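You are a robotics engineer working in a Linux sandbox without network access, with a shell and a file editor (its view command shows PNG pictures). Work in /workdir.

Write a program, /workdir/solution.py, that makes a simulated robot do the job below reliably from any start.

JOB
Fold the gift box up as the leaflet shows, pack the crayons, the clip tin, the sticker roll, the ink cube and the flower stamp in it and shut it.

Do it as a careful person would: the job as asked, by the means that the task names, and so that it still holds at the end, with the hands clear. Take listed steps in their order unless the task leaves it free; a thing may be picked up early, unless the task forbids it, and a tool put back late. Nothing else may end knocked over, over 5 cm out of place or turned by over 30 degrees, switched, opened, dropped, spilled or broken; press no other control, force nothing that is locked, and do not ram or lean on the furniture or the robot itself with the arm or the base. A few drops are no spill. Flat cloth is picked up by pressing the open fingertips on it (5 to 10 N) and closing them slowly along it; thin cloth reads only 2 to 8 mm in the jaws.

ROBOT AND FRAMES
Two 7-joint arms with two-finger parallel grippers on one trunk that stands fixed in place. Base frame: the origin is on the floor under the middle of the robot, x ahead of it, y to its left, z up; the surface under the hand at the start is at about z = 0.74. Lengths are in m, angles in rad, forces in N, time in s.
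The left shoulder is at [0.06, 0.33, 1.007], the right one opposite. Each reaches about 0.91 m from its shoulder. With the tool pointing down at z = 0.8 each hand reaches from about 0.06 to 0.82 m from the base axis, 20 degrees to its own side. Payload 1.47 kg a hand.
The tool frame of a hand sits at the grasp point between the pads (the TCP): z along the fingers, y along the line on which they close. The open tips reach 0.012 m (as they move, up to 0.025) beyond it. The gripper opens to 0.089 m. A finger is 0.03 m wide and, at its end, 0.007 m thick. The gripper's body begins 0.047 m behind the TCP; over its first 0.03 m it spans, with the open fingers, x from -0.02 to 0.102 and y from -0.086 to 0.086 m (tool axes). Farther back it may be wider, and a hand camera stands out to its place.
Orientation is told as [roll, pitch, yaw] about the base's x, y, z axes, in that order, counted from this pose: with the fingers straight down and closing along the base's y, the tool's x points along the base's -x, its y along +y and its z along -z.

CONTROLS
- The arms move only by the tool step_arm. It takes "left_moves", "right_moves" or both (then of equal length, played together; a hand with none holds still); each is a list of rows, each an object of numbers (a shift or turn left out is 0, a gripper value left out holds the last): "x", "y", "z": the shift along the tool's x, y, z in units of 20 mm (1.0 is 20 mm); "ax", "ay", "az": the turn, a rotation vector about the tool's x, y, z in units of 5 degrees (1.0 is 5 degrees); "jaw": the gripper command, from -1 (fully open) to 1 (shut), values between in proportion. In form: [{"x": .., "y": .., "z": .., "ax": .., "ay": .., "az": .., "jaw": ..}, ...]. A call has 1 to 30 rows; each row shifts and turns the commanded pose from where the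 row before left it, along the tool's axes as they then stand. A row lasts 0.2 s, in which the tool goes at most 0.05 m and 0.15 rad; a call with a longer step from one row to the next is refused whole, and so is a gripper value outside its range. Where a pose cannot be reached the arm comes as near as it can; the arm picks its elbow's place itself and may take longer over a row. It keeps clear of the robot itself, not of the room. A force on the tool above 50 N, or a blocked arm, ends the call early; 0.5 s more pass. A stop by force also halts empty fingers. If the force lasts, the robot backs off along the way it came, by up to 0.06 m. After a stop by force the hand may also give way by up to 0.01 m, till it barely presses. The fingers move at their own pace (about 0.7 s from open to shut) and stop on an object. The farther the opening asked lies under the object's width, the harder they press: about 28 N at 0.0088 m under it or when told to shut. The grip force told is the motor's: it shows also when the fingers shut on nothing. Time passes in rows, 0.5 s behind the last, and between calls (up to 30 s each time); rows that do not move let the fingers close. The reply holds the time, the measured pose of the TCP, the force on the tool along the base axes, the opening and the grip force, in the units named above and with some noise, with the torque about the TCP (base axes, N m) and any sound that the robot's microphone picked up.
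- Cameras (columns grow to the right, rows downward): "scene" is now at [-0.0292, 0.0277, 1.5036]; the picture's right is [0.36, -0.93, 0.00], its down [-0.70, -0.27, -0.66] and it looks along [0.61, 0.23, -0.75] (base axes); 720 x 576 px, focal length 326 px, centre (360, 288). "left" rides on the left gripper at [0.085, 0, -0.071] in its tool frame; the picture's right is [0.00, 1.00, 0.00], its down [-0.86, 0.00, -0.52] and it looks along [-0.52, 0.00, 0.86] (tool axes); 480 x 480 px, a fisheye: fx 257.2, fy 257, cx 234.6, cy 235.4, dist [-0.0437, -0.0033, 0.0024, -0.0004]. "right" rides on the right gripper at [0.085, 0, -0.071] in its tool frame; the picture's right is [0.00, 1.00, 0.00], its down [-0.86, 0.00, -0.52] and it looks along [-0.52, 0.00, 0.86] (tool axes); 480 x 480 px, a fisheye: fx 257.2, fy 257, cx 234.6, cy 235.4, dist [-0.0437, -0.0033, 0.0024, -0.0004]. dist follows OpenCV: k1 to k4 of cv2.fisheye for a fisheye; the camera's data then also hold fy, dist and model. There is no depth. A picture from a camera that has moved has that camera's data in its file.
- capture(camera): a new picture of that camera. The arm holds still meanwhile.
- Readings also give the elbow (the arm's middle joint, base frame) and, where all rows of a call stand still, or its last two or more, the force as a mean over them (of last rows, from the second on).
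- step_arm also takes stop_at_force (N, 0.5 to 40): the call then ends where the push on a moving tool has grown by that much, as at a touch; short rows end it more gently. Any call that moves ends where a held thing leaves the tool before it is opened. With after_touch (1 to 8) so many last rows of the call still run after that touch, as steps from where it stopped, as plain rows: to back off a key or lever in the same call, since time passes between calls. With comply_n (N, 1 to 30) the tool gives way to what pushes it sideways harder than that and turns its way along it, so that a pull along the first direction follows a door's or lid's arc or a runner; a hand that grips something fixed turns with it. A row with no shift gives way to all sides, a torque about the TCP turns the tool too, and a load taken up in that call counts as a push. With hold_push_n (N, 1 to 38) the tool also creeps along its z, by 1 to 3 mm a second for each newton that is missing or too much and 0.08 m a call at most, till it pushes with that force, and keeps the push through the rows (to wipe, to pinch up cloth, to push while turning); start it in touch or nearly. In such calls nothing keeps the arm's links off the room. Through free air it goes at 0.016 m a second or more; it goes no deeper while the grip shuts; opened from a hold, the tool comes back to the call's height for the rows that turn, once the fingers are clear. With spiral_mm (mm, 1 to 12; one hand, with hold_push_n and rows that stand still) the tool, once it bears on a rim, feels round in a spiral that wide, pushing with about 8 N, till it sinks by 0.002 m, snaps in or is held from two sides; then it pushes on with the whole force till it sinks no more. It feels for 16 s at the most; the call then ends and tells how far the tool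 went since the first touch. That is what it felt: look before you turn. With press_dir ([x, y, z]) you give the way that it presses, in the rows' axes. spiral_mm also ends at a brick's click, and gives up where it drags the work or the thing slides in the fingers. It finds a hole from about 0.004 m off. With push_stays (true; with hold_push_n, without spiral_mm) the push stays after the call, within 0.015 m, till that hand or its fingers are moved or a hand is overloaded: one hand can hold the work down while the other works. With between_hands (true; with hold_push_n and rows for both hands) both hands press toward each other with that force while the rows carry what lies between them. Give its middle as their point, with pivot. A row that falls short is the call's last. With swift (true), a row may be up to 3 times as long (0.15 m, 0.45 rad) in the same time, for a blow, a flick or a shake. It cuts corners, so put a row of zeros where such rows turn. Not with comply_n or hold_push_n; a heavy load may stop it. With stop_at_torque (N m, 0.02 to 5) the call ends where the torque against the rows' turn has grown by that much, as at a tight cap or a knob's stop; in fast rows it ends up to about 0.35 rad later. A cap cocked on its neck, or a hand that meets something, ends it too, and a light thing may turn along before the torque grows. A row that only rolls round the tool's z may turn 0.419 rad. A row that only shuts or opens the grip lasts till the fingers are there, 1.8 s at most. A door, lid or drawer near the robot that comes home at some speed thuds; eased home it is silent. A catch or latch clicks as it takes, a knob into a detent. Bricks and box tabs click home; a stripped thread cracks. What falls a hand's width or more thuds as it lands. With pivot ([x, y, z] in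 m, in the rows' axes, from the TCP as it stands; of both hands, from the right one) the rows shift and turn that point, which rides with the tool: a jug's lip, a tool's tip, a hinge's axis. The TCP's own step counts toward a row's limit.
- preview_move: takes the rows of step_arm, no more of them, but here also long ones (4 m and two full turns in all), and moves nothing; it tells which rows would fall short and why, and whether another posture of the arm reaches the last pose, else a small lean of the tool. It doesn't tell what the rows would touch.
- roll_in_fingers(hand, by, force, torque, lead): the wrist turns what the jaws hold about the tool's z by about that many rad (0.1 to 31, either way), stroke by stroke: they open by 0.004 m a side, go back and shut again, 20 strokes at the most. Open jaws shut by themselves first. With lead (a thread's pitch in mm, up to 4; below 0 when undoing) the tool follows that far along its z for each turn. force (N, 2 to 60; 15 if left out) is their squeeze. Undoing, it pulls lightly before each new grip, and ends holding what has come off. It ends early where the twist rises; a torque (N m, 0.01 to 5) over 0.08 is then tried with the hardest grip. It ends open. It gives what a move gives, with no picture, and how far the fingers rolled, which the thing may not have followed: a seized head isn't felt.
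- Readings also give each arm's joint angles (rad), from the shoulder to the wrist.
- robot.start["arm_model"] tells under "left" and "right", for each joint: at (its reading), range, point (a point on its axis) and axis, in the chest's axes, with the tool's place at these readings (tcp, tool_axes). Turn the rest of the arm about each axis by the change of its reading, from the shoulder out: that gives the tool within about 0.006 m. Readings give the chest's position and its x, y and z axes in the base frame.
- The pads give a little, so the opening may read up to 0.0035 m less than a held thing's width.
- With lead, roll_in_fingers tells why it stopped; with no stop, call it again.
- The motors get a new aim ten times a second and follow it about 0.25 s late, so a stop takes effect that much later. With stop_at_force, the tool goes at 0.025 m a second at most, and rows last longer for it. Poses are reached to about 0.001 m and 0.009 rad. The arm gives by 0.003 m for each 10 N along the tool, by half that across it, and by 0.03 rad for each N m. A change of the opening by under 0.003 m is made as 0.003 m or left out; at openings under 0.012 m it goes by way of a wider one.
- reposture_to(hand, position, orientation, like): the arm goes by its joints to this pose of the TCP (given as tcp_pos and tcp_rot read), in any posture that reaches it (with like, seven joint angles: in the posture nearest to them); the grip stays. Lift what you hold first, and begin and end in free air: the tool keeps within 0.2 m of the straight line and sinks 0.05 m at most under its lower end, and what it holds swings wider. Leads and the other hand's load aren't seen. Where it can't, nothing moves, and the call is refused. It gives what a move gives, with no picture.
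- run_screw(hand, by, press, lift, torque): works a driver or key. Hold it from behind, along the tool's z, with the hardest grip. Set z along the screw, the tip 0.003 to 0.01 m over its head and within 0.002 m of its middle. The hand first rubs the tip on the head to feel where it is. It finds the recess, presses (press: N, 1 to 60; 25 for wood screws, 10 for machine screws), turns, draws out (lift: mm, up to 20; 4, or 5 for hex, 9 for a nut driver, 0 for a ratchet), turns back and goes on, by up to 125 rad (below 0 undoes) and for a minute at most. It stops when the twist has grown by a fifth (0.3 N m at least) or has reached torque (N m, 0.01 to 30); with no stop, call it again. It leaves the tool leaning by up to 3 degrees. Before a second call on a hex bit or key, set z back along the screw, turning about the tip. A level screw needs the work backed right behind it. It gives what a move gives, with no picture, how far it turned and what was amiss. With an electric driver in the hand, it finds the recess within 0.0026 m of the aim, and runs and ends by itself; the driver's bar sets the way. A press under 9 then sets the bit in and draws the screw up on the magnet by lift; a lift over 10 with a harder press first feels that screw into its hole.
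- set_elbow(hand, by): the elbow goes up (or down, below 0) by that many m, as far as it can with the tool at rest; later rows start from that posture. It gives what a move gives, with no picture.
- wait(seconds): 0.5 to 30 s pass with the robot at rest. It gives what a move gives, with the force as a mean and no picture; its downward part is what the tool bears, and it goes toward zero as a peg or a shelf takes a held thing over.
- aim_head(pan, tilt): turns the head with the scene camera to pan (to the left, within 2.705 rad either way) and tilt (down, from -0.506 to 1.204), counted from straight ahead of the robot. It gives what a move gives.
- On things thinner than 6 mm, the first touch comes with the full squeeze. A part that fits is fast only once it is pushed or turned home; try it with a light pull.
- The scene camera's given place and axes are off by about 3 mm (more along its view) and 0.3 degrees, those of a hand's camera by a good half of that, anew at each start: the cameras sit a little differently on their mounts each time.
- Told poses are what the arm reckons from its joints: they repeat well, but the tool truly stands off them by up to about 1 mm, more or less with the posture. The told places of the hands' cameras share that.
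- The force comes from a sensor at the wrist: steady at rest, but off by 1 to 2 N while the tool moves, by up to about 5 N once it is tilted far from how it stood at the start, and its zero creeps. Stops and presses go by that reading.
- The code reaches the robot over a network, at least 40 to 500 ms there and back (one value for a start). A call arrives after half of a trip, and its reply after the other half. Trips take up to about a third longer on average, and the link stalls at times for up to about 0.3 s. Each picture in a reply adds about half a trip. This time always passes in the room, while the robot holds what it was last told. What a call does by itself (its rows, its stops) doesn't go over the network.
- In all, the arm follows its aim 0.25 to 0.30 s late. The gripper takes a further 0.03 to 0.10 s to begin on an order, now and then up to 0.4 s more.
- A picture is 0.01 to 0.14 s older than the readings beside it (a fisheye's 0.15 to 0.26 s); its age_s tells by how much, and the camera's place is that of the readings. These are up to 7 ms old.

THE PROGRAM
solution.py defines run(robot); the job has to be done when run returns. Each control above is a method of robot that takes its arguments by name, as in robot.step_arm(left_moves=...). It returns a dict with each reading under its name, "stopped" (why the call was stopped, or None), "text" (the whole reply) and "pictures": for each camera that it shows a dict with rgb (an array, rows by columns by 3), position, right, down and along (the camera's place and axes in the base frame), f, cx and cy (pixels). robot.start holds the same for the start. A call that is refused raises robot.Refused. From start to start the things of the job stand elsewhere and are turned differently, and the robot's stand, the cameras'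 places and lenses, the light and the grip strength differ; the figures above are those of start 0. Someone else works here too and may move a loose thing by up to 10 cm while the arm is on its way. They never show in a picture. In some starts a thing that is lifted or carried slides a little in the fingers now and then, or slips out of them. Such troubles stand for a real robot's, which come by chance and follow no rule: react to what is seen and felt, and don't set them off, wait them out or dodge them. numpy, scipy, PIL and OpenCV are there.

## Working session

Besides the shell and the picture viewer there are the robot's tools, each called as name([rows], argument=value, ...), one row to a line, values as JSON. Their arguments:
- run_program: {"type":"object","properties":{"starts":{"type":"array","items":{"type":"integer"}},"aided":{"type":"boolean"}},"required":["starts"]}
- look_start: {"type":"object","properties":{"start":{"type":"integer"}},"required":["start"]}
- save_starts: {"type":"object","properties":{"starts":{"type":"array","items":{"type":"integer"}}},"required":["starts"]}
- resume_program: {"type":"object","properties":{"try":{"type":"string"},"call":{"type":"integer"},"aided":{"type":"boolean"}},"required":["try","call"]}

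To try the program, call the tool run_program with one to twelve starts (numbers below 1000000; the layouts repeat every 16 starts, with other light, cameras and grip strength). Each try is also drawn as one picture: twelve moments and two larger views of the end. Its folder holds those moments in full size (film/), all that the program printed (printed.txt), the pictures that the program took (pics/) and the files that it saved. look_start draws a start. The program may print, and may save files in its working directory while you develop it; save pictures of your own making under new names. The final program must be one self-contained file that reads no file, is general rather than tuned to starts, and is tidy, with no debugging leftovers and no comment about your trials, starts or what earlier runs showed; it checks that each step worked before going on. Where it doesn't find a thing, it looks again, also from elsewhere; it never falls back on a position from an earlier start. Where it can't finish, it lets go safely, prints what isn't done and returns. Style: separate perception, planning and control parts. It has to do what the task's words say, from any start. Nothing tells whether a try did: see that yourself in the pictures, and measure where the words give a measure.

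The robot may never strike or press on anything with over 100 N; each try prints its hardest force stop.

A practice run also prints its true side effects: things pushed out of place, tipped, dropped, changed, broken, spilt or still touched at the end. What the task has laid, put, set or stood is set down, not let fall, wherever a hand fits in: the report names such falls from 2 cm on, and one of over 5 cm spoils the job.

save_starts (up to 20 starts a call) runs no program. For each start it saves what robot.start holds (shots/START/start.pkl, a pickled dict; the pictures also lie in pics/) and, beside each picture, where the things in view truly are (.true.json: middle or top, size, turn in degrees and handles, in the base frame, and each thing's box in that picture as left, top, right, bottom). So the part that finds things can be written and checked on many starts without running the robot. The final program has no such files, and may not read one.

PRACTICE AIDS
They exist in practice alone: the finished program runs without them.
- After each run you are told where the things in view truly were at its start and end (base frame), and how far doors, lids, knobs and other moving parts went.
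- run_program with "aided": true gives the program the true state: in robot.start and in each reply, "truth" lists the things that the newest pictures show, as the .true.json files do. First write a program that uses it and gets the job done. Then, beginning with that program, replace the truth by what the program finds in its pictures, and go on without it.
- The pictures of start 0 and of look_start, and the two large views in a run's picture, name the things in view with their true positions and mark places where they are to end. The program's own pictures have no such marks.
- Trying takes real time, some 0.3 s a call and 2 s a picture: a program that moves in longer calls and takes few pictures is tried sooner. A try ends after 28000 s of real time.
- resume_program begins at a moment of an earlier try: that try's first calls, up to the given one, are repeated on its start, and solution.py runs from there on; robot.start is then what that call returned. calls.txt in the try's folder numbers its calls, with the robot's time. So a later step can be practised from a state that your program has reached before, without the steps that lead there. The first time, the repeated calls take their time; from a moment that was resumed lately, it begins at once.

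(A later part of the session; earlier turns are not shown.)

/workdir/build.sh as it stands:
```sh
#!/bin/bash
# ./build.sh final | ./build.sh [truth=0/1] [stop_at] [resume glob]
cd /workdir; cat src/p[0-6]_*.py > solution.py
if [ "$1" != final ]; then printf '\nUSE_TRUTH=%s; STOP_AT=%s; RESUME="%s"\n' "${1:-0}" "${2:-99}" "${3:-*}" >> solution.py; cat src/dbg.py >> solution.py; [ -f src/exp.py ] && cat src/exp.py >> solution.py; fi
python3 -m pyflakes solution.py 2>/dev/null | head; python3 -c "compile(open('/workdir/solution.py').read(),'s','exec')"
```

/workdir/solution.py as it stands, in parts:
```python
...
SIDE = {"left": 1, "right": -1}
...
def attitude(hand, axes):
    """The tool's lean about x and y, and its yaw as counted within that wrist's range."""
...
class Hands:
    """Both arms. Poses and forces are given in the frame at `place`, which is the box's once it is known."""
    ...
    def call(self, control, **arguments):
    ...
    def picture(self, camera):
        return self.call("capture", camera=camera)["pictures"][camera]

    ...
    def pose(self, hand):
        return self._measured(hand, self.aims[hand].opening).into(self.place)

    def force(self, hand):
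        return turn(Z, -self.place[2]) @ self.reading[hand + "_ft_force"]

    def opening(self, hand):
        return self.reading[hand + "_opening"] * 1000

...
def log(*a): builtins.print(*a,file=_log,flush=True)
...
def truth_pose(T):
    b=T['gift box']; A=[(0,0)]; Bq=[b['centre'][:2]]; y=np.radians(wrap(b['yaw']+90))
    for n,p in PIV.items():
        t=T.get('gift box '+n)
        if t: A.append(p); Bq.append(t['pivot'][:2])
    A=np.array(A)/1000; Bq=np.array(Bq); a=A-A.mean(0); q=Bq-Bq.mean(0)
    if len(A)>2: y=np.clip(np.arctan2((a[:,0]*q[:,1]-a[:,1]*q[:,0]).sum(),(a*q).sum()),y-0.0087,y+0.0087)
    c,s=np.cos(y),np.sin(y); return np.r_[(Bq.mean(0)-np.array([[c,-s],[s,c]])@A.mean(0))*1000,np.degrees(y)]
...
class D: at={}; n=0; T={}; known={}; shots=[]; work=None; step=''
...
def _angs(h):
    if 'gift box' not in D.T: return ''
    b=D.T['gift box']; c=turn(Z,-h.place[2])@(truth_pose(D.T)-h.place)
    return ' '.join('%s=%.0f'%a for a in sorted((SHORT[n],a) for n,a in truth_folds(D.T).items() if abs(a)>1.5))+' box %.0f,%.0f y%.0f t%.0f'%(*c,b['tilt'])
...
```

run_program(starts=[1006,142,158,174], aided=true)

```text
start 1006: the program ran to its end; ended at 308 s after 128 calls; force stops 0; side effects: none; picture: runs/087_start1006/film.png
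truly, at the start (base frame, m): gift box middle [0.588, 0.259, 0.741], turned -89.0 degrees; crayons middle [0.618, -0.075, 0.753], turned -98.0 degrees; gift box inside top [0.589, 0.259, 0.743], turned -89.0 degrees; clip tin middle [0.471, -0.021, 0.753], turned -84.0 degrees; sticker roll middle [0.54, -0.115, 0.753], turned -94.0 degrees; ink cube middle [0.466, -0.111, 0.753], turned -100.0 degrees; flower stamp middle [0.546, -0.025, 0.754], turned -86.0 degrees; gift box left side middle [0.586, 0.372, 0.741], turned to 0.0 degrees (shut 90.0, open 0.0); gift box left front ear middle [0.49, 0.37, 0.741], turned to -0.0 degrees (shut 90.0, open 0.0); gift box front wall middle [0.494, 0.257, 0.741], turned to -0.0 degrees (shut 90.0, open 0.0); gift box left back ear middle [0.678, 0.373, 0.741], turned to 0.0 degrees (shut 90.0, open 0.0); gift box back wall middle [0.681, 0.26, 0.741], turned to -0.0 degrees (shut 90.0, open 0.0); gift box wall top middle [0.469, 0.257, 0.741], turned to -0.0 degrees (shut 90.0, open 0.0); gift box inner wall middle [0.445, 0.256, 0.741], turned to 0.0 degrees (shut 90.0, open 0.0); gift box right side middle [0.589, 0.145, 0.741], turned to 0.0 degrees (shut 90.0, open 0.0); gift box right front ear middle [0.494, 0.144, 0.741], turned to -0.0 degrees (shut 90.0, open 0.0)
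truly, at the end (base frame, m): gift box middle [0.468, 0.217, 0.742], turned -90.0 degrees; crayons middle [0.618, -0.075, 0.753], turned -98.0 degrees; gift box inside top [0.47, 0.217, 0.743], turned -90.0 degrees; clip tin middle [0.471, -0.021, 0.753], turned -84.0 degrees; sticker roll middle [0.54, -0.115, 0.753], turned -94.0 degrees; ink cube middle [0.466, -0.111, 0.753], turned -100.0 degrees; flower stamp middle [0.546, -0.025, 0.754], turned -86.0 degrees; gift box right back ear middle [0.538, 0.15, 0.763], turned to 86.3 degrees (shut 90.0, open 0.0); gift box right side middle [0.469, 0.125, 0.763], turned to 88.8 degrees (shut 90.0, open 0.0); gift box wall top middle [0.4, 0.217, 0.785], turned to 85.2 degrees (shut 90.0, open 0.0); gift box left side middle [0.468, 0.308, 0.763], turned to 89.7 degrees (shut 90.0, open 0.0); gift box right front ear middle [0.4, 0.152, 0.764], turned to 89.5 degrees (shut 90.0, open 0.0); gift box back wall middle [0.562, 0.217, 0.742], turned to -0.1 degrees (shut 90.0, open 0.0); gift box inner wall middle [0.404, 0.217, 0.764], turned to 93.8 degrees (shut 90.0, open 0.0); gift box left back ear middle [0.537, 0.284, 0.763], turned to 88.4 degrees (shut 90.0, open 0.0); gift box front wall middle [0.396, 0.217, 0.763], turned to 89.3 degrees (shut 90.0, open 0.0)
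truly, parts that move: gift box left side turns from 90 (shut) to 0 (open) degrees: 0 at the start, -0.1 to 158.4 on the way, 89.7 at the end; gift box left front ear turns from 90 (shut) to 0 (open) degrees: -0 at the start, -70.3 to 160.5 on the way, 89.5 at the end; gift box front wall turns from 90 (shut) to 0 (open) degrees: -0 at the start, -0 to 90.8 on the way, 89.3 at the end; gift box left back ear turns from 90 (shut) to 0 (open) degrees: 0 at the start, -70.3 to 168.9 on the way, 88.4 at the end; gift box back wall turns from 90 (shut) to 0 (open) degrees: -0 at the start, -0.2 to 11.4 on the way, -0.1 at the end; gift box wall top turns from 90 (shut) to 0 (open) degrees: -0 at the start, -0 to 98.2 on the way, 85.2 at the end; gift box inner wall turns from 90 (shut) to 0 (open) degrees: 0 at the start, 0 to 108.3 on the way, 93.8 at the end; gift box right side turns from 90 (shut) to 0 (open) degrees: 0 at the start, -0.1 to 155.4 on the way, 88.8 at the end

start 142: the program ran to its end; ended at 323 s after 130 calls; force stops 0; side effects: none; picture: runs/087_start142/film.png
truly, at the start (base frame, m): gift box middle [0.588, 0.259, 0.741], turned -89.0 degrees; crayons middle [0.618, -0.075, 0.753], turned -98.0 degrees; gift box inside top [0.589, 0.259, 0.743], turned -89.0 degrees; clip tin middle [0.471, -0.021, 0.753], turned -84.0 degrees; sticker roll middle [0.54, -0.115, 0.753], turned -94.0 degrees; ink cube middle [0.466, -0.111, 0.753], turned -100.0 degrees; flower stamp middle [0.546, -0.025, 0.754], turned -86.0 degrees; gift box left side middle [0.586, 0.372, 0.741], turned to 0.0 degrees (shut 90.0, open 0.0); gift box left front ear middle [0.49, 0.37, 0.741], turned to -0.0 degrees (shut 90.0, open 0.0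); gift box left back ear middle [0.678, 0.373, 0.741], turned to 0.0 degrees (shut 90.0, open 0.0); gift box front wall middle [0.494, 0.257, 0.741], turned to -0.0 degrees (shut 90.0, open 0.0); gift box back wall middle [0.681, 0.26, 0.741], turned to -0.0 degrees (shut 90.0, open 0.0); gift box wall top middle [0.469, 0.257, 0.741], turned to -0.0 degrees (shut 90.0, open 0.0); gift box inner wall middle [0.445, 0.256, 0.741], turned to 0.0 degrees (shut 90.0, open 0.0); cream goods tray middle [0.543, -0.07, 0.745], turned -94.0 degrees; rag middle [0.577, -0.317, 0.75], its own corners [[0.436, -0.217, 0.741], [0.438, -0.39, 0.744], [0.723, -0.439, 0.741], [0.712, -0.225, 0.741]], 58% lying open
truly, at the end (base frame, m): gift box middle [0.468, 0.223, 0.742], turned -90.0 degrees; crayons middle [0.618, -0.075, 0.753], turned -98.0 degrees; gift box inside top [0.469, 0.223, 0.743], turned -90.0 degrees; clip tin middle [0.471, -0.021, 0.753], turned -84.0 degrees; sticker roll middle [0.54, -0.115, 0.753], turned -94.0 degrees; ink cube middle [0.466, -0.111, 0.753], turned -100.0 degrees; flower stamp middle [0.546, -0.025, 0.754], turned -86.0 degrees; gift box right back ear middle [0.537, 0.155, 0.763], turned to 85.8 degrees (shut 90.0, open 0.0); gift box right side middle [0.467, 0.131, 0.763], turned to 88.8 degrees (shut 90.0, open 0.0); gift box wall top middle [0.399, 0.223, 0.785], turned to 85.1 degrees (shut 90.0, open 0.0); gift box left side middle [0.468, 0.314, 0.763], turned to 89.9 degrees (shut 90.0, open 0.0); gift box right front ear middle [0.399, 0.158, 0.764], turned to 89.5 degrees (shut 90.0, open 0.0); gift box back wall middle [0.561, 0.222, 0.742], turned to -0.1 degrees (shut 90.0, open 0.0); gift box inner wall middle [0.403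, 0.223, 0.764], turned to 93.9 degrees (shut 90.0, open 0.0); gift box left back ear middle [0.537, 0.29, 0.763], turned to 86.9 degrees (shut 90.0, open 0.0); gift box front wall middle [0.396, 0.223, 0.763], turned to 89.3 degrees (shut 90.0, open 0.0)
truly, parts that move: gift box left side turns from 90 (shut) to 0 (open) degrees: 0 at the start, -0.1 to 158.9 on the way, 89.9 at the end; gift box left front ear turns from 90 (shut) to 0 (open) degrees: -0 at the start, -72.1 to 159.3 on the way, 89.5 at the end; gift box left back ear turns from 90 (shut) to 0 (open) degrees: 0 at the start, -72.1 to 164.8 on the way, 86.9 at the end; gift box front wall turns from 90 (shut) to 0 (open) degrees: -0 at the start, -0 to 90.8 on the way, 89.3 at the end; gift box back wall turns from 90 (shut) to 0 (open) degrees: -0 at the start, -0.2 to 10.9 on the way, -0.1 at the end; gift box wall top turns from 90 (shut) to 0 (open) degrees: -0 at the start, -0 to 98.2 on the way, 85.1 at the end; gift box inner wall turns from 90 (shut) to 0 (open) degrees: 0 at the start, 0 to 110.4 on the way, 93.9 at the end; gift box right side turns from 90 (shut) to 0 (open) degrees: 0 at the start, -0.1 to 153 on the way, 88.8 at the end

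start 158: the program ran to its end; ended at 278 s after 126 calls; force stops 0; side effects: none; picture: runs/087_start158/film.png
truly, at the start (base frame, m): gift box middle [0.588, 0.259, 0.741], turned -89.0 degrees; crayons middle [0.618, -0.075, 0.753], turned -98.0 degrees; gift box inside top [0.589, 0.259, 0.743], turned -89.0 degrees; clip tin middle [0.471, -0.021, 0.753], turned -84.0 degrees; sticker roll middle [0.54, -0.115, 0.753], turned -94.0 degrees; ink cube middle [0.466, -0.111, 0.753], turned -100.0 degrees; flower stamp middle [0.546, -0.025, 0.754], turned -86.0 degrees; gift box front wall middle [0.494, 0.257, 0.741], turned to -0.0 degrees (shut 90.0, open 0.0); gift box wall top middle [0.469, 0.257, 0.741], turned to -0.0 degrees (shut 90.0, open 0.0); gift box inner wall middle [0.445, 0.256, 0.741], turned to 0.0 degrees (shut 90.0, open 0.0); gift box left front ear middle [0.49, 0.37, 0.741], turned to -0.0 degrees (shut 90.0, open 0.0); gift box right front ear middle [0.494, 0.144, 0.741], turned to -0.0 degrees (shut 90.0, open 0.0); gift box left side middle [0.586, 0.372, 0.741], turned to 0.0 degrees (shut 90.0, open 0.0); gift box right side middle [0.589, 0.145, 0.741], turned to 0.0 degrees (shut 90.0, open 0.0); gift box back wall middle [0.681, 0.26, 0.741], turned to -0.0 degrees (shut 90.0, open 0.0); gift box left back ear middle [0.678, 0.373, 0.741], turned to 0.0 degrees (shut 90.0, open 0.0)
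truly, at the end (base frame, m): gift box middle [0.468, 0.225, 0.742], turned -90.0 degrees; crayons middle [0.618, -0.075, 0.753], turned -98.0 degrees; gift box inside top [0.47, 0.225, 0.743], turned -90.0 degrees; clip tin middle [0.471, -0.021, 0.753], turned -84.0 degrees; sticker roll middle [0.54, -0.115, 0.753], turned -94.0 degrees; ink cube middle [0.466, -0.111, 0.753], turned -100.0 degrees; flower stamp middle [0.546, -0.025, 0.754], turned -86.0 degrees; gift box right back ear middle [0.539, 0.158, 0.763], turned to 85.2 degrees (shut 90.0, open 0.0); gift box right side middle [0.469, 0.133, 0.763], turned to 88.9 degrees (shut 90.0, open 0.0); gift box wall top middle [0.399, 0.224, 0.785], turned to 84.7 degrees (shut 90.0, open 0.0); gift box left side middle [0.467, 0.317, 0.763], turned to 88.9 degrees (shut 90.0, open 0.0); gift box right front ear middle [0.4, 0.159, 0.764], turned to 89.5 degrees (shut 90.0, open 0.0); gift box back wall middle [0.561, 0.225, 0.742], turned to -0.0 degrees (shut 90.0, open 0.0); gift box inner wall middle [0.403, 0.224, 0.764], turned to 94.3 degrees (shut 90.0, open 0.0); gift box left back ear middle [0.536, 0.293, 0.763], turned to 87.8 degrees (shut 90.0, open 0.0); gift box front wall middle [0.396, 0.224, 0.763], turned to 89.3 degrees (shut 90.0, open 0.0)
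truly, parts that move: gift box front wall turns from 90 (shut) to 0 (open) degrees: -0 at the start, -0 to 90.8 on the way, 89.3 at the end; gift box wall top turns from 90 (shut) to 0 (open) degrees: -0 at the start, -0 to 98 on the way, 84.7 at the end; gift box inner wall turns from 90 (shut) to 0 (open) degrees: 0 at the start, 0 to 109.4 on the way, 94.3 at the end; gift box left front ear turns from 90 (shut) to 0 (open) degrees: -0 at the start, -72.2 to 161.3 on the way, 89.5 at the end; gift box right front ear turns from 90 (shut) to 0 (open) degrees: -0 at the start, -49.3 to 159.8 on the way, 89.5 at the end; gift box left side turns from 90 (shut) to 0 (open) degrees: 0 at the start, -0.1 to 159 on the way, 88.9 at the end; gift box right side turns from 90 (shut) to 0 (open) degrees: 0 at the start, -0.1 to 152.4 on the way, 88.9 at the end; gift box back wall turns from 90 (shut) to 0 (open) degrees: -0 at the start, -0.5 to 11 on the way, -0 at the end

start 174: the program ran to its end; ended at 288 s after 128 calls; force stops 0; side effects: none; picture: runs/087_start174/film.png
truly, at the start (base frame, m): gift box middle [0.588, 0.258, 0.741], turned -89.0 degrees; crayons middle [0.618, -0.075, 0.753], turned -98.0 degrees; gift box inside top [0.589, 0.258, 0.743], turned -89.0 degrees; clip tin middle [0.471, -0.021, 0.753], turned -84.0 degrees; sticker roll middle [0.54, -0.115, 0.753], turned -94.0 degrees; ink cube middle [0.465, -0.111, 0.753], turned -100.0 degrees; flower stamp middle [0.546, -0.026, 0.754], turned -86.0 degrees; gift box right front ear middle [0.494, 0.144, 0.741], turned to -0.0 degrees (shut 90.0, open 0.0); gift box inner wall middle [0.445, 0.256, 0.741], turned to 0.0 degrees (shut 90.0, open 0.0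); gift box wall top middle [0.47, 0.256, 0.741], turned to -0.0 degrees (shut 90.0, open 0.0); gift box front wall middle [0.494, 0.257, 0.741], turned to -0.0 degrees (shut 90.0, open 0.0); cream goods tray middle [0.543, -0.07, 0.745], turned -94.0 degrees; gift box right side middle [0.589, 0.145, 0.741], turned to 0.0 degrees (shut 90.0, open 0.0); gift box left front ear middle [0.491, 0.37, 0.741], turned to -0.0 degrees (shut 90.0, open 0.0); gift box right back ear middle [0.682, 0.147, 0.741], turned to 0.0 degrees (shut 90.0, open 0.0); gift box left side middle [0.586, 0.372, 0.741], turned to 0.0 degrees (shut 90.0, open 0.0)
truly, at the end (base frame, m): gift box middle [0.473, 0.223, 0.741], turned -90.0 degrees; crayons middle [0.618, -0.075, 0.753], turned -98.0 degrees; gift box inside top [0.474, 0.223, 0.743], turned -90.0 degrees; clip tin middle [0.471, -0.021, 0.753], turned -84.0 degrees; sticker roll middle [0.54, -0.115, 0.753], turned -94.0 degrees; ink cube middle [0.465, -0.111, 0.753], turned -100.0 degrees; flower stamp middle [0.546, -0.026, 0.754], turned -86.0 degrees; gift box right back ear middle [0.543, 0.155, 0.763], turned to 85.5 degrees (shut 90.0, open 0.0); gift box right side middle [0.473, 0.131, 0.763], turned to 88.9 degrees (shut 90.0, open 0.0); gift box wall top middle [0.404, 0.223, 0.785], turned to 84.2 degrees (shut 90.0, open 0.0); gift box left side middle [0.472, 0.315, 0.763], turned to 88.9 degrees (shut 90.0, open 0.0); gift box right front ear middle [0.404, 0.158, 0.763], turned to 89.5 degrees (shut 90.0, open 0.0); gift box back wall middle [0.566, 0.223, 0.741], turned to 0.0 degrees (shut 90.0, open 0.0); gift box inner wall middle [0.408, 0.223, 0.764], turned to 94.8 degrees (shut 90.0, open 0.0);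 gift box left back ear middle [0.541, 0.29, 0.763], turned to 88.2 degrees (shut 90.0, open 0.0); gift box front wall middle [0.401, 0.223, 0.763], turned to 89.3 degrees (shut 90.0, open 0.0)
truly, parts that move: gift box right front ear turns from 90 (shut) to 0 (open) degrees: -0 at the start, -62.1 to 157.1 on the way, 89.5 at the end; gift box inner wall turns from 90 (shut) to 0 (open) degrees: 0 at the start, 0 to 110.6 on the way, 94.8 at the end; gift box wall top turns from 90 (shut) to 0 (open) degrees: -0 at the start, -0 to 98.1 on the way, 84.2 at the end; gift box front wall turns from 90 (shut) to 0 (open) degrees: -0 at the start, -0 to 90.7 on the way, 89.3 at the end; gift box right side turns from 90 (shut) to 0 (open) degrees: 0 at the start, -0.1 to 156.1 on the way, 88.9 at the end; gift box left front ear turns from 90 (shut) to 0 (open) degrees: -0 at the start, -71.9 to 159.7 on the way, 89.5 at the end; gift box right back ear turns from 90 (shut) to 0 (open) degrees: 0 at the start, -62.1 to 164.8 on the way, 85.5 at the end; gift box left side turns from 90 (shut) to 0 (open) degrees: 0 at the start, -0.1 to 158.9 on the way, 88.9 at the end
```

```bash
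cd /workdir && for d in runs/087_*; do echo $d; grep -B1 -A13 "STEP 5" $d/log.txt | grep -v "reposture\|move_box" | cut -c1-190; done; grep -A14 "STEP 4" runs/087_start1006/log.txt | grep LOOK
```

```text
runs/087_start1006
  LOOK fold the right ears in views 2 err [ 0.7 -0.7  0.1] sup 0.96 SR 82/82(1.0) eRF 84/84(0.9) eRB 88/87(1.0) 0.6s
== STEP 5 fold and latch the front wall from call 98 t=238
#100 raise_front<fold_front |r 17.9,-114.6,175.0 F -0.1,-0.2,-0.3 o12.0 | SL=90 SR=82 eLB=88 eLF=84 eRB=87 box -1,0 y-0 t0
#101 raise_front<fold_front |l 10.1,91.1,16.3 F 0.5,0.6,4.0 o2.9 |r 20.8,-110.3,169.7 F -0.1,-0.3,0.1 o0.0 | SL=90 SR=82 eLB=88 eLF=84 eRB=87 box -1,0 y-0 t0
#103 raise_front<fold_front |l 14.7,91.2,29.1 F 0.0,0.6,2.9 o2.9 |r -178.1,6.6,72.3 F 0.3,-0.7,-0.3 o0.0 | B=11 SL=90 eLB=88 eLF=84 eRF=83 box 1,1 y-0 t12
#104 raise_front<fold_front |l 15.8,91.3,29.1 F 2.9,0.6,2.1 o3.2 |r -156.7,6.8,27.7 F -2.1,-0.9,-0.3 o0.0 | B=11 F=2 SL=90 eLB=88 eLF=84 eRF=83 box 3,1 y0 t12
#105 raise_front<fold_front |l 10.7,91.5,16.4 F 1.3,0.2,5.3 o3.2 |r -73.2,3.8,84.5 F -2.2,-0.5,-0.7 o0.0 | F=91 I=6 SL=90 SR=81 T=8 eLB=88 eLF=90 eRF=91 box 1,1 y1 t0
#106 roll_over<fold_front |l 11.1,91.3,16.2 F 0.7,0.1,7.0 o3.2 |r -55.8,0.4,60.6 F 0.4,0.3,4.3 o35.2 | F=91 I=12 SL=90 SR=84 T=65 eLB=88 eLF=94 eRF=99 box 2,1 y1 t0
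#107 roll_over<fold_front |l 11.9,92.2,16.3 F 4.6,1.4,3.3 o3.2 |r -55.1,2.9,18.1 F -3.5,0.0,8.0 o30.4 | F=91 I=45 SL=90 SR=91 T=98 eLB=88 eLF=93 eRF=93 box 3,2 y1 t0
#108 roll_over<fold_front |l 11.6,91.4,16.0 F 1.8,0.2,6.3 o3.2 |r -58.2,1.6,16.2 F -1.0,1.8,2.8 o30.4 | F=91 I=54 SL=90 SR=91 T=98 eLB=88 eLF=92 eRF=92 box 2,1 y1 t0
#109 roll_over<fold_front |l 11.4,91.1,16.0 F 1.3,0.0,5.5 o3.2 |r -62.4,1.8,17.1 F 0.2,0.6,4.1 o19.2 | F=90 I=83 SL=90 SR=89 T=80 eLB=88 eLF=90 eRF=90 box 1,0 y0 t0
#110 squeeze_front<latch_front |l 11.4,91.2,16.0 F 2.1,0.1,5.4 o3.2 |r -64.3,1.9,17.3 F -0.6,0.3,3.7 o15.1 | F=90 I=97 SL=90 SR=88 T=73 eLB=88 eLF=90 eRF=90 box 1,1 y0 t0
#111 squeeze_front<latch_front |l 11.1,90.8,16.5 F 1.8,-0.6,6.8 o3.2 |r -65.6,1.4,18.2 F 0.6,2.4,0.5 o14.4 | F=91 I=102 SL=90 SR=88 T=70 eLB=88 eLF=92 eRF=92 box 1,-0 y0 t0
runs/087_start142
  LOOK fold the right ears in views 2 err [ 0.5 -0.2  0.2] sup 0.95 SR 81/81(0.7) eRF 84/84(0.9) eRB 88/86(0.9) 0.6s
== STEP 5 fold and latch the front wall from call 99 t=249
#101 raise_front<fold_front |r 17.4,-115.5,175.0 F -0.5,-0.1,0.0 o12.4 | SL=90 SR=81 eLB=87 eLF=84 eRB=86 box -0,1 y0 t0
#102 raise_front<fold_front |r 20.5,-110.5,170.6 F -0.5,-0.3,0.0 o0.0 | SL=90 SR=81 eLB=87 eLF=84 eRB=86 box -0,1 y0 t0
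#104 raise_front<fold_front |l 14.4,91.7,28.9 F -0.8,-0.1,1.5 o2.8 |r -178.3,6.6,72.7 F -0.2,-0.5,-0.1 o0.0 | B=10 SL=90 eLB=87 eLF=84 eRF=84 box 1,0 y-0 t11
#105 raise_front<fold_front |r -157.1,6.2,27.6 F -2.3,0.0,-0.2 o0.0 | B=10 F=3 SL=90 eLB=87 eLF=84 eRF=84 box 3,0 y0 t11
#106 raise_front<fold_front |l 10.5,91.7,15.9 F 0.4,-0.5,4.5 o3.2 |r -73.1,3.3,84.8 F -2.1,-0.4,-0.5 o0.0 | F=91 I=6 SL=90 SR=80 T=8 eLB=87 eLF=90 eRF=91 box 1,0 y1 t0
#107 roll_over<fold_front |l 10.9,91.5,15.9 F 2.5,-1.1,3.4 o3.2 |r -56.1,0.6,60.8 F 0.4,0.1,4.9 o35.2 | F=91 I=13 SL=90 SR=83 T=64 eLB=87 eLF=95 eRF=99 box 3,-0 y1 t0
#108 roll_over<fold_front |r -55.5,3.7,20.8 F -0.9,0.4,-1.4 o30.0 | F=91 I=44 SL=90 SR=90 T=98 eLB=87 eLF=93 eRF=93 box 2,1 y1 t0
    !! stopped in row 8 (right hand): the held thing left the tool; the commanded pose is now the measured one
#109 roll_over<fold_front |l 12.0,92.5,15.9 F 1.8,0.5,4.1 o3.2 |r -55.6,3.7,17.7 F -0.6,2.0,6.4 o28.8 | F=91 I=47 SL=90 SR=90 T=98 eLB=87 eLF=92 eRF=92 box 3,1 y1 t0
#110 roll_over<fold_front |l 10.9,92.1,15.8 F -1.2,-1.1,6.7 o3.2 |r -60.6,1.2,16.2 F 1.6,0.8,3.2 o28.4 | F=91 I=57 SL=90 SR=90 T=97 eLB=87 eLF=90 eRF=90 box 1,0 y0 t0
#111 roll_over<fold_front |l 10.5,92.1,15.8 F -0.3,-0.6,4.6 o2.8 |r -63.4,1.5,16.3 F 1.7,0.6,3.5 o20.0 | F=90 I=80 SL=90 SR=89 T=83 eLB=87 eLF=90 eRF=90 box 0,0 y0 t0
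runs/087_start158
  LOOK fold the right ears in views 2 err [-0.  -1.3  0.1] sup 0.97 SR 80/80(1.0) eRF 83/82(0.8) eRB 87/86(1.0) 0.6s
== STEP 5 fold and latch the front wall from call 98 t=215
#100 raise_front<fold_front |r 16.2,-115.2,175.5 F -0.6,0.3,0.0 o12.2 | SL=90 SR=80 eLB=88 eLF=84 eRB=86 box 0,1 y0 t0
#101 raise_front<fold_front |r 19.7,-109.8,170.2 F -0.7,0.1,0.0 o0.0 | SL=90 SR=80 eLB=88 eLF=84 eRB=86 box 0,1 y0 t0
#103 raise_front<fold_front |l 14.9,92.4,28.9 F -1.2,-0.6,2.1 o2.9 |r -178.9,6.0,72.3 F -0.9,0.3,-0.4 o0.0 | B=11 SL=90 eLB=88 eLF=84 eRF=82 box 2,1 y0 t12
#104 raise_front<fold_front |r -156.7,6.6,27.5 F -3.3,-0.1,-0.4 o0.0 | B=10 F=2 SL=90 eLB=88 eLF=84 eRF=82 box 3,1 y0 t12
#105 raise_front<fold_front |l 11.2,93.0,16.3 F 1.0,-0.3,4.8 o3.2 |r -73.0,3.6,84.9 F -2.8,0.2,-0.8 o0.0 | F=91 I=6 SL=90 SR=78 T=7 eLB=88 eLF=90 eRF=91 box 2,1 y1 t0
#106 roll_over<fold_front |l 11.4,92.9,16.3 F 1.1,-1.1,5.7 o3.2 |r -56.1,0.7,61.9 F -0.6,-0.2,5.4 o35.2 | F=91 I=21 SL=90 SR=82 T=54 eLB=88 eLF=96 eRF=99 box 3,1 y1 t0
#107 roll_over<fold_front |l 12.2,93.3,16.1 F 2.7,0.2,4.7 o3.2 |r -55.0,2.8,16.6 F -2.6,1.9,5.7 o30.4 | F=91 I=47 SL=90 SR=90 T=98 eLB=88 eLF=92 eRF=92 box 3,2 y1 t0
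#108 roll_over<fold_front |l 11.7,92.6,16.0 F 1.4,-0.8,4.8 o3.2 |r -58.7,1.6,14.8 F -1.9,2.8,2.3 o30.4 | F=91 I=55 SL=90 SR=90 T=98 eLB=88 eLF=92 eRF=92 box 2,1 y1 t0
#109 roll_over<fold_front |l 11.3,92.4,16.0 F 0.9,-0.9,4.9 o3.2 |r -63.4,1.4,15.5 F -0.2,1.5,2.6 o17.9 | F=90 I=90 SL=90 SR=88 T=77 eLB=88 eLF=90 eRF=90 box 1,1 y0 t0
#110 squeeze_front<latch_front |l 11.4,92.3,16.0 F 0.8,-1.1,5.1 o3.2 |r -66.8,1.1,16.2 F -3.8,0.5,2.8 o9.3 | F=90 I=109 SL=90 SR=88 T=71 eLB=88 eLF=90 eRF=90 box 2,1 y0 t0
#111 bear<squeeze_front |l 11.5,92.3,16.0 F 1.6,-1.1,4.7 o3.2 |r -66.9,1.2,16.1 F -3.9,0.7,11.0 o9.6 | F=90 I=109 SL=90 SR=88 T=71 eLB=88 eLF=90 eRF=90 box 2,1 y0 t0
runs/087_start174
  LOOK fold the right ears in views 2 err [0.3 0.4 0.1] sup 0.92 SR 81/81(0.7) eRF 82/82(0.9) eRB 88/86(0.8) 0.6s
== STEP 5 fold and latch the front wall from call 100 t=228
#102 raise_front<fold_front |r 16.7,-116.2,174.3 F -0.1,-0.3,0.1 o12.3 | SL=90 SR=81 eLB=88 eLF=84 eRB=86 box -1,-0 y-0 t0
#103 raise_front<fold_front |r 20.4,-110.3,169.6 F -0.1,0.1,-0.1 o0.0 | SL=90 SR=81 eLB=88 eLF=84 eRB=86 box -1,-0 y-0 t0
#105 raise_front<fold_front |l 14.2,91.0,29.2 F -1.2,-0.7,1.9 o2.7 |r -179.9,6.4,72.8 F 0.0,0.2,0.3 o0.0 | B=10 SL=90 eLB=88 eLF=84 eRF=82 box 1,-0 y-0 t12
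#106 raise_front<fold_front |r -157.7,6.9,27.4 F -2.0,0.2,0.1 o0.0 | B=10 F=2 SL=90 eLB=88 eLF=84 eRF=82 box 3,-1 y0 t12
#107 raise_front<fold_front |l 10.4,90.2,16.3 F 0.6,0.1,4.2 o3.3 |r -74.5,3.5,85.0 F -1.5,0.2,1.0 o0.0 | F=91 I=6 SL=90 SR=80 T=7 eLB=88 eLF=90 eRF=91 box 1,-1 y0 t0
#108 roll_over<fold_front |l 10.6,90.1,16.3 F 2.4,-0.8,3.6 o3.3 |r -58.0,0.9,60.8 F 0.1,-0.2,5.6 o35.1 | F=91 I=14 SL=90 SR=83 T=62 eLB=88 eLF=94 eRF=99 box 2,-1 y1 t0
#109 roll_over<fold_front |l 10.6,90.4,16.2 F 2.9,-0.5,1.4 o3.3 |r -56.3,2.7,15.8 F -1.5,0.9,6.6 o30.3 | F=91 I=48 SL=90 SR=91 T=98 eLB=88 eLF=91 eRF=92 box 1,-1 y0 t0
#110 roll_over<fold_front |l 10.0,90.0,16.2 F 0.7,-1.7,5.1 o3.3 |r -60.2,1.1,13.8 F -0.3,2.3,2.3 o30.9 | F=91 I=55 SL=90 SR=91 T=98 eLB=88 eLF=91 eRF=91 box 1,-1 y0 t0
#111 roll_over<fold_front |l 9.6,89.9,16.2 F 0.0,-1.5,6.2 o3.3 |r -64.9,1.4,14.7 F 0.3,0.8,4.3 o16.5 | F=90 I=96 SL=90 SR=88 T=73 eLB=88 eLF=90 eRF=90 box 0,-1 y0 t0
#112 squeeze_front<latch_front |l 10.0,90.2,16.2 F 0.5,-0.5,5.4 o3.3 |r -67.9,1.3,15.4 F -0.7,2.8,3.2 o9.3 | F=90 I=111 SL=90 SR=88 T=70 eLB=88 eLF=90 eRF=90 box 0,-1 y0 t0
#113 bear<squeeze_front |l 10.0,90.2,16.2 F 1.0,-0.4,4.6 o3.3 |r -67.9,1.3,15.2 F -0.5,3.1,9.7 o9.3 | F=90 I=110 SL=90 SR=88 T=70 eLB=88 eLF=90 eRF=90 box 0,-1 y0 t0
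  LOOK fold the right ears in views 1 err [ 0.8 -0.7  0.1] sup 0.94 0.3s
```

View /workdir/runs/086_start1006/film/10_277s.png

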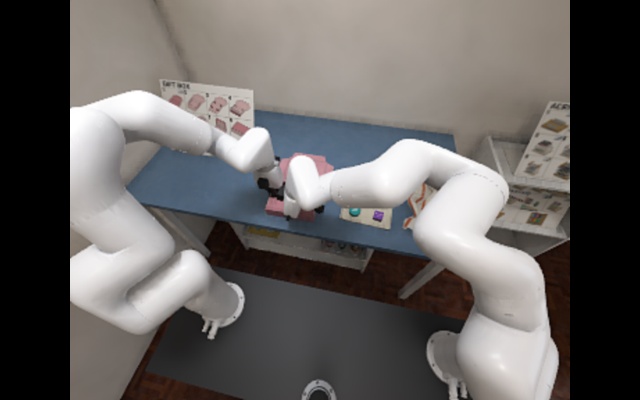

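```bash
cd /workdir && mkdir -p tmp && cat > tmp/probe1.py <<'EOF'

def run(robot):
    h=Hands(robot); D.work=type('W',(),{'mount':np.zeros(6),'box':None,'hands':h})()
    tr=robot.start.get('truth')
    if tr: D.T={t['name']:t for t in (tr.get('things',tr) if isinstance(tr,dict) else tr)}
    log('start text',robot.start['text'][:1500])
    if 'gift box' in D.T:
        h.place=truth_pose(D.T); log('place',h.place); log(_angs(h))
    h.call('wait',seconds=0.5)
    h.place=truth_pose(D.T); log('place',h.place); log(_angs(h))
    for k in SIDE:
        p=h.pose(k); log(k,p.tip,attitude(k,p.axes),h.opening(k),h.force(k))
    h.picture('right'); h.picture('left')
    log(_angs(h))
EOF
./build.sh 0 && cat tmp/probe1.py >> solution.py
```

```text
(no output)
```

resume_program(try="086_start1006", call=106, aided=true)

```text
start 1006: the program ran to its end; ended at 265 s after 3 calls; force stops 0; side effects: swap inner is still touched; swap left side is still touched; picture: runs/088_start1006/film.png
truly, at the start (base frame, m): gift box middle [0.588, 0.259, 0.741], turned -89.0 degrees; crayons middle [0.618, -0.075, 0.753], turned -98.0 degrees; gift box inside top [0.589, 0.259, 0.743], turned -89.0 degrees; clip tin middle [0.471, -0.021, 0.753], turned -84.0 degrees; sticker roll middle [0.54, -0.115, 0.753], turned -94.0 degrees; ink cube middle [0.466, -0.111, 0.753], turned -100.0 degrees; flower stamp middle [0.546, -0.025, 0.754], turned -86.0 degrees; gift box left side middle [0.586, 0.372, 0.741], turned to 0.0 degrees (shut 90.0, open 0.0); gift box left front ear middle [0.49, 0.37, 0.741], turned to -0.0 degrees (shut 90.0, open 0.0); gift box front wall middle [0.494, 0.257, 0.741], turned to -0.0 degrees (shut 90.0, open 0.0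); gift box left back ear middle [0.678, 0.373, 0.741], turned to 0.0 degrees (shut 90.0, open 0.0); gift box back wall middle [0.681, 0.26, 0.741], turned to -0.0 degrees (shut 90.0, open 0.0); gift box wall top middle [0.469, 0.257, 0.741], turned to -0.0 degrees (shut 90.0, open 0.0); gift box inner wall middle [0.445, 0.256, 0.741], turned to 0.0 degrees (shut 90.0, open 0.0); gift box right side middle [0.589, 0.145, 0.741], turned to 0.0 degrees (shut 90.0, open 0.0); gift box right front ear middle [0.494, 0.144, 0.741], turned to -0.0 degrees (shut 90.0, open 0.0)
truly, at the end (base frame, m): gift box middle [0.468, 0.218, 0.741], turned -89.0 degrees; gift box inside top [0.47, 0.218, 0.743], turned -89.0 degrees; clip tin middle [0.471, -0.021, 0.753], turned -84.0 degrees; sticker roll middle [0.54, -0.115, 0.753], turned -94.0 degrees; ink cube middle [0.466, -0.111, 0.753], turned -100.0 degrees; gift box left side middle [0.467, 0.31, 0.763], turned to 90.0 degrees (shut 90.0, open 0.0); gift box inner wall middle [0.423, 0.218, 0.796], turned to 10.3 degrees (shut 90.0, open 0.0); gift box wall top middle [0.4, 0.217, 0.786], turned to 56.1 degrees (shut 90.0, open 0.0); gift box front wall middle [0.397, 0.217, 0.763], turned to 90.7 degrees (shut 90.0, open 0.0); gift box left back ear middle [0.536, 0.287, 0.763], turned to 89.8 degrees (shut 90.0, open 0.0); gift box right front ear middle [0.406, 0.149, 0.767], turned to 98.8 degrees (shut 90.0, open 0.0); gift box left front ear middle [0.401, 0.282, 0.763], turned to 93.3 degrees (shut 90.0, open 0.0); gift box right side middle [0.47, 0.124, 0.763], turned to 81.4 degrees (shut 90.0, open 0.0); gift box back wall middle [0.562, 0.22, 0.741], turned to 0.0 degrees (shut 90.0, open 0.0); gift box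 right back ear middle [0.54, 0.149, 0.766], turned to 86.0 degrees (shut 90.0, open 0.0); gift box left lid wing middle [0.651, 0.325, 0.742], turned to 0.7 degrees (shut 90.0, open 0.0)
truly, parts that move: gift box left side turns from 90 (shut) to 0 (open) degrees: 0 at the start, -0.1 to 158.8 on the way, 90 at the end; gift box left front ear turns from 90 (shut) to 0 (open) degrees: -0 at the start, -71.6 to 159.8 on the way, 93.3 at the end; gift box front wall turns from 90 (shut) to 0 (open) degrees: -0 at the start, -0 to 90.9 on the way, 90.7 at the end; gift box left back ear turns from 90 (shut) to 0 (open) degrees: 0 at the start, -71.6 to 171.4 on the way, 89.8 at the end; gift box back wall turns from 90 (shut) to 0 (open) degrees: -0 at the start, -0.6 to 11.9 on the way, 0 at the end; gift box wall top turns from 90 (shut) to 0 (open) degrees: -0 at the start, -0 to 56.1 on the way, 56.1 at the end; gift box inner wall turns from 90 (shut) to 0 (open) degrees: 0 at the start, 0 to 10.5 on the way, 10.3 at the end; gift box right side turns from 90 (shut) to 0 (open) degrees: 0 at the start, -0.1 to 154.1 on the way, 81.4 at the end
```

```bash
cd /workdir; cat runs/088_start1006/log.txt | cut -c1-400; ls runs/088_start1006/pics; grep -h "roll_over" runs/08[457]*/log.txt | grep " o35\.\| o34\." | sed -E 's/.*\|r //' | cut -c1-140
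```

```text
start text time_s: 262.5
left_tcp_pos: [0.4776, 0.3091, 0.7807]
left_tcp_rot: [0.0, 0.0, -3.133]
left_ft_force: [3.1, 0.4, 5.6]
left_moment: [-0.12, 0.28, 0.32]
left_opening: 0.0032
left_gripper_force: 23.9
left_joint angles: [2.131, -0.367, -2.117, 2.41, -0.562, 0.611, 0.466]
left_elbow: [0.167, 0.417, 1.271]
right_tcp_pos: [0.408, 0.2096, 0.823]
right_tcp_rot: [-0.009, -0.423, 1.573]
right_ft_force: [-0.5, 0.7, 4.4]
right_moment: [0.02, -0.06, -0.01]
right_opening: 0.0355
right_gripper_force: 0.0
right_joint angles: [0.853, 0.562, 0.122, 1.833, 0.419, 0.433, 2.162]
right_elbow: [0.187, -0.1751, 1.227]
right joints allow a turn about the tool's z of: [1.222, -6.109]
chest position: [-0.0001, -0.0001, 1.007]
chest axes: [[1.0, 0.0, 0.0001], [0.0, 1.0, 0.0001], [-0.0001, -0.0001, 1.0]]
head pan, tilt: [0.201, 0.951]
place [468.6 218.4   1. ]
F=91 I=10 SL=90 SR=81 T=56 eLB=90 eLF=97 eRF=99 box 0,0 y0 t0
#1 <module><_run_code |l 10.5,90.5,16.3 F 3.3,0.3,5.9 o3.2 |r -60.3,2.3,60.9 F -0.4,0.8,4.4 o35.5 | F=91 I=10 SL=90 SR=81 T=56 eLB=90 eLF=94 eRF=99 box -0,0 y0 t0
place [468.4 218.4   1. ]
F=91 I=10 SL=90 SR=81 T=56 eLB=90 eLF=94 eRF=99 box 0,0 y0 t0
left [10.7 90.5 16.2] [  0.   -0.  179.5] 3.2 [3.3 0.3 5.9]
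right [-60.1   2.2  60.9] [  24.2   -0.9 -271. ] 35.5 [-0.4  0.8  4.4]
F=91 I=10 SL=90 SR=81 T=56 eLB=90 eLF=94 eRF=99 box 0,0 y0 t0
137_right.json
137_right.png
138_left.json
138_left.png
-56.6,0.9,61.2 F 0.3,-0.1,5.6 o35.1 | F=91 I=14 SL=90 SR=82 T=60 eLB=87 eLF=95 eRF=99 box 3,1 y1 t0
-56.7,-0.1,60.9 F 0.7,0.6,4.9 o35.2 | F=91 I=12 SL=90 SR=84 T=65 eLB=87 eLF=92 eRF=99 box 2,-0 y1 t0
-56.1,0.9,62.4 F 0.2,-0.8,5.4 o35.2 | F=91 I=19 SL=90 SR=81 T=54 eLB=88 eLF=93 eRF=98 box 3,1 y1 t0
-57.5,0.8,59.9 F 0.2,-0.2,5.5 o34.9 | F=91 I=16 SL=90 SR=83 T=62 eLB=88 eLF=93 eRF=99 box 2,1 y1 t0
-57.1,1.2,60.5 F 0.1,0.2,5.4 o35.1 | F=91 I=14 SL=90 SR=83 T=64 eLB=88 eLF=95 eRF=99 box 2,1 y1 t0
-57.8,1.0,61.4 F 0.6,0.3,5.6 o35.3 | F=91 I=13 SL=90 SR=83 T=63 eLB=88 eLF=91 eRF=99 box 2,-1 y0 t0
-57.7,1.2,60.9 F 0.3,-0.6,4.6 o35.1 | F=91 I=13 SL=90 SR=83 T=64 eLB=88 eLF=96 eRF=99 box 2,0 y1 t0
-57.0,0.5,60.5 F 0.6,-0.2,5.1 o35.3 | F=91 I=13 SL=90 SR=83 T=64 eLB=89 eLF=92 eRF=99 box 3,0 y1 t0
-57.6,0.5,59.3 F 0.4,0.6,4.8 o34.7 | F=91 I=12 SL=90 SR=84 T=66 eLB=89 eLF=90 eRF=99 box 3,-1 y1 t0
-57.5,1.1,60.1 F -1.1,0.3,4.4 o35.2 | F=91 I=12 SL=90 SR=84 T=65 eLB=90 eLF=92 eRF=99 box 3,0 y1 t0
-57.9,0.3,59.5 F -0.3,0.3,4.3 o35.1 | F=91 I=12 SL=90 SR=84 T=68 eLB=89 eLF=96 eRF=99 box 1,-1 y1 t0
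-58.4,0.9,59.8 F 0.8,1.4,4.2 o35.1 | F=91 I=13 SL=90 SR=84 T=64 eLB=86 eLF=92 eRF=99 box 2,-1 y1 t0
-55.8,0.4,60.6 F 0.4,0.3,4.3 o35.2 | F=91 I=12 SL=90 SR=84 T=65 eLB=88 eLF=94 eRF=99 box 2,1 y1 t0
-56.1,0.6,60.8 F 0.4,0.1,4.9 o35.2 | F=91 I=13 SL=90 SR=83 T=64 eLB=87 eLF=95 eRF=99 box 3,-0 y1 t0
-56.1,0.7,61.9 F -0.6,-0.2,5.4 o35.2 | F=91 I=21 SL=90 SR=82 T=54 eLB=88 eLF=96 eRF=99 box 3,1 y1 t0
-58.0,0.9,60.8 F 0.1,-0.2,5.6 o35.1 | F=91 I=14 SL=90 SR=83 T=62 eLB=88 eLF=94 eRF=99 box 2,-1 y1 t0
```

```bash
cd /workdir && python3 -c "
from PIL import Image
a=Image.open('runs/088_start1006/pics/137_right.png').resize((900,900),Image.LANCZOS); b=Image.open('runs/088_start1006/pics/138_left.png').resize((900,900),Image.LANCZOS)
c=Image.new('RGB',(1800,900)); c.paste(a,(0,0)); c.paste(b,(900,0)); c.save('tmp/v.png')"
```

```text
(no output)
```

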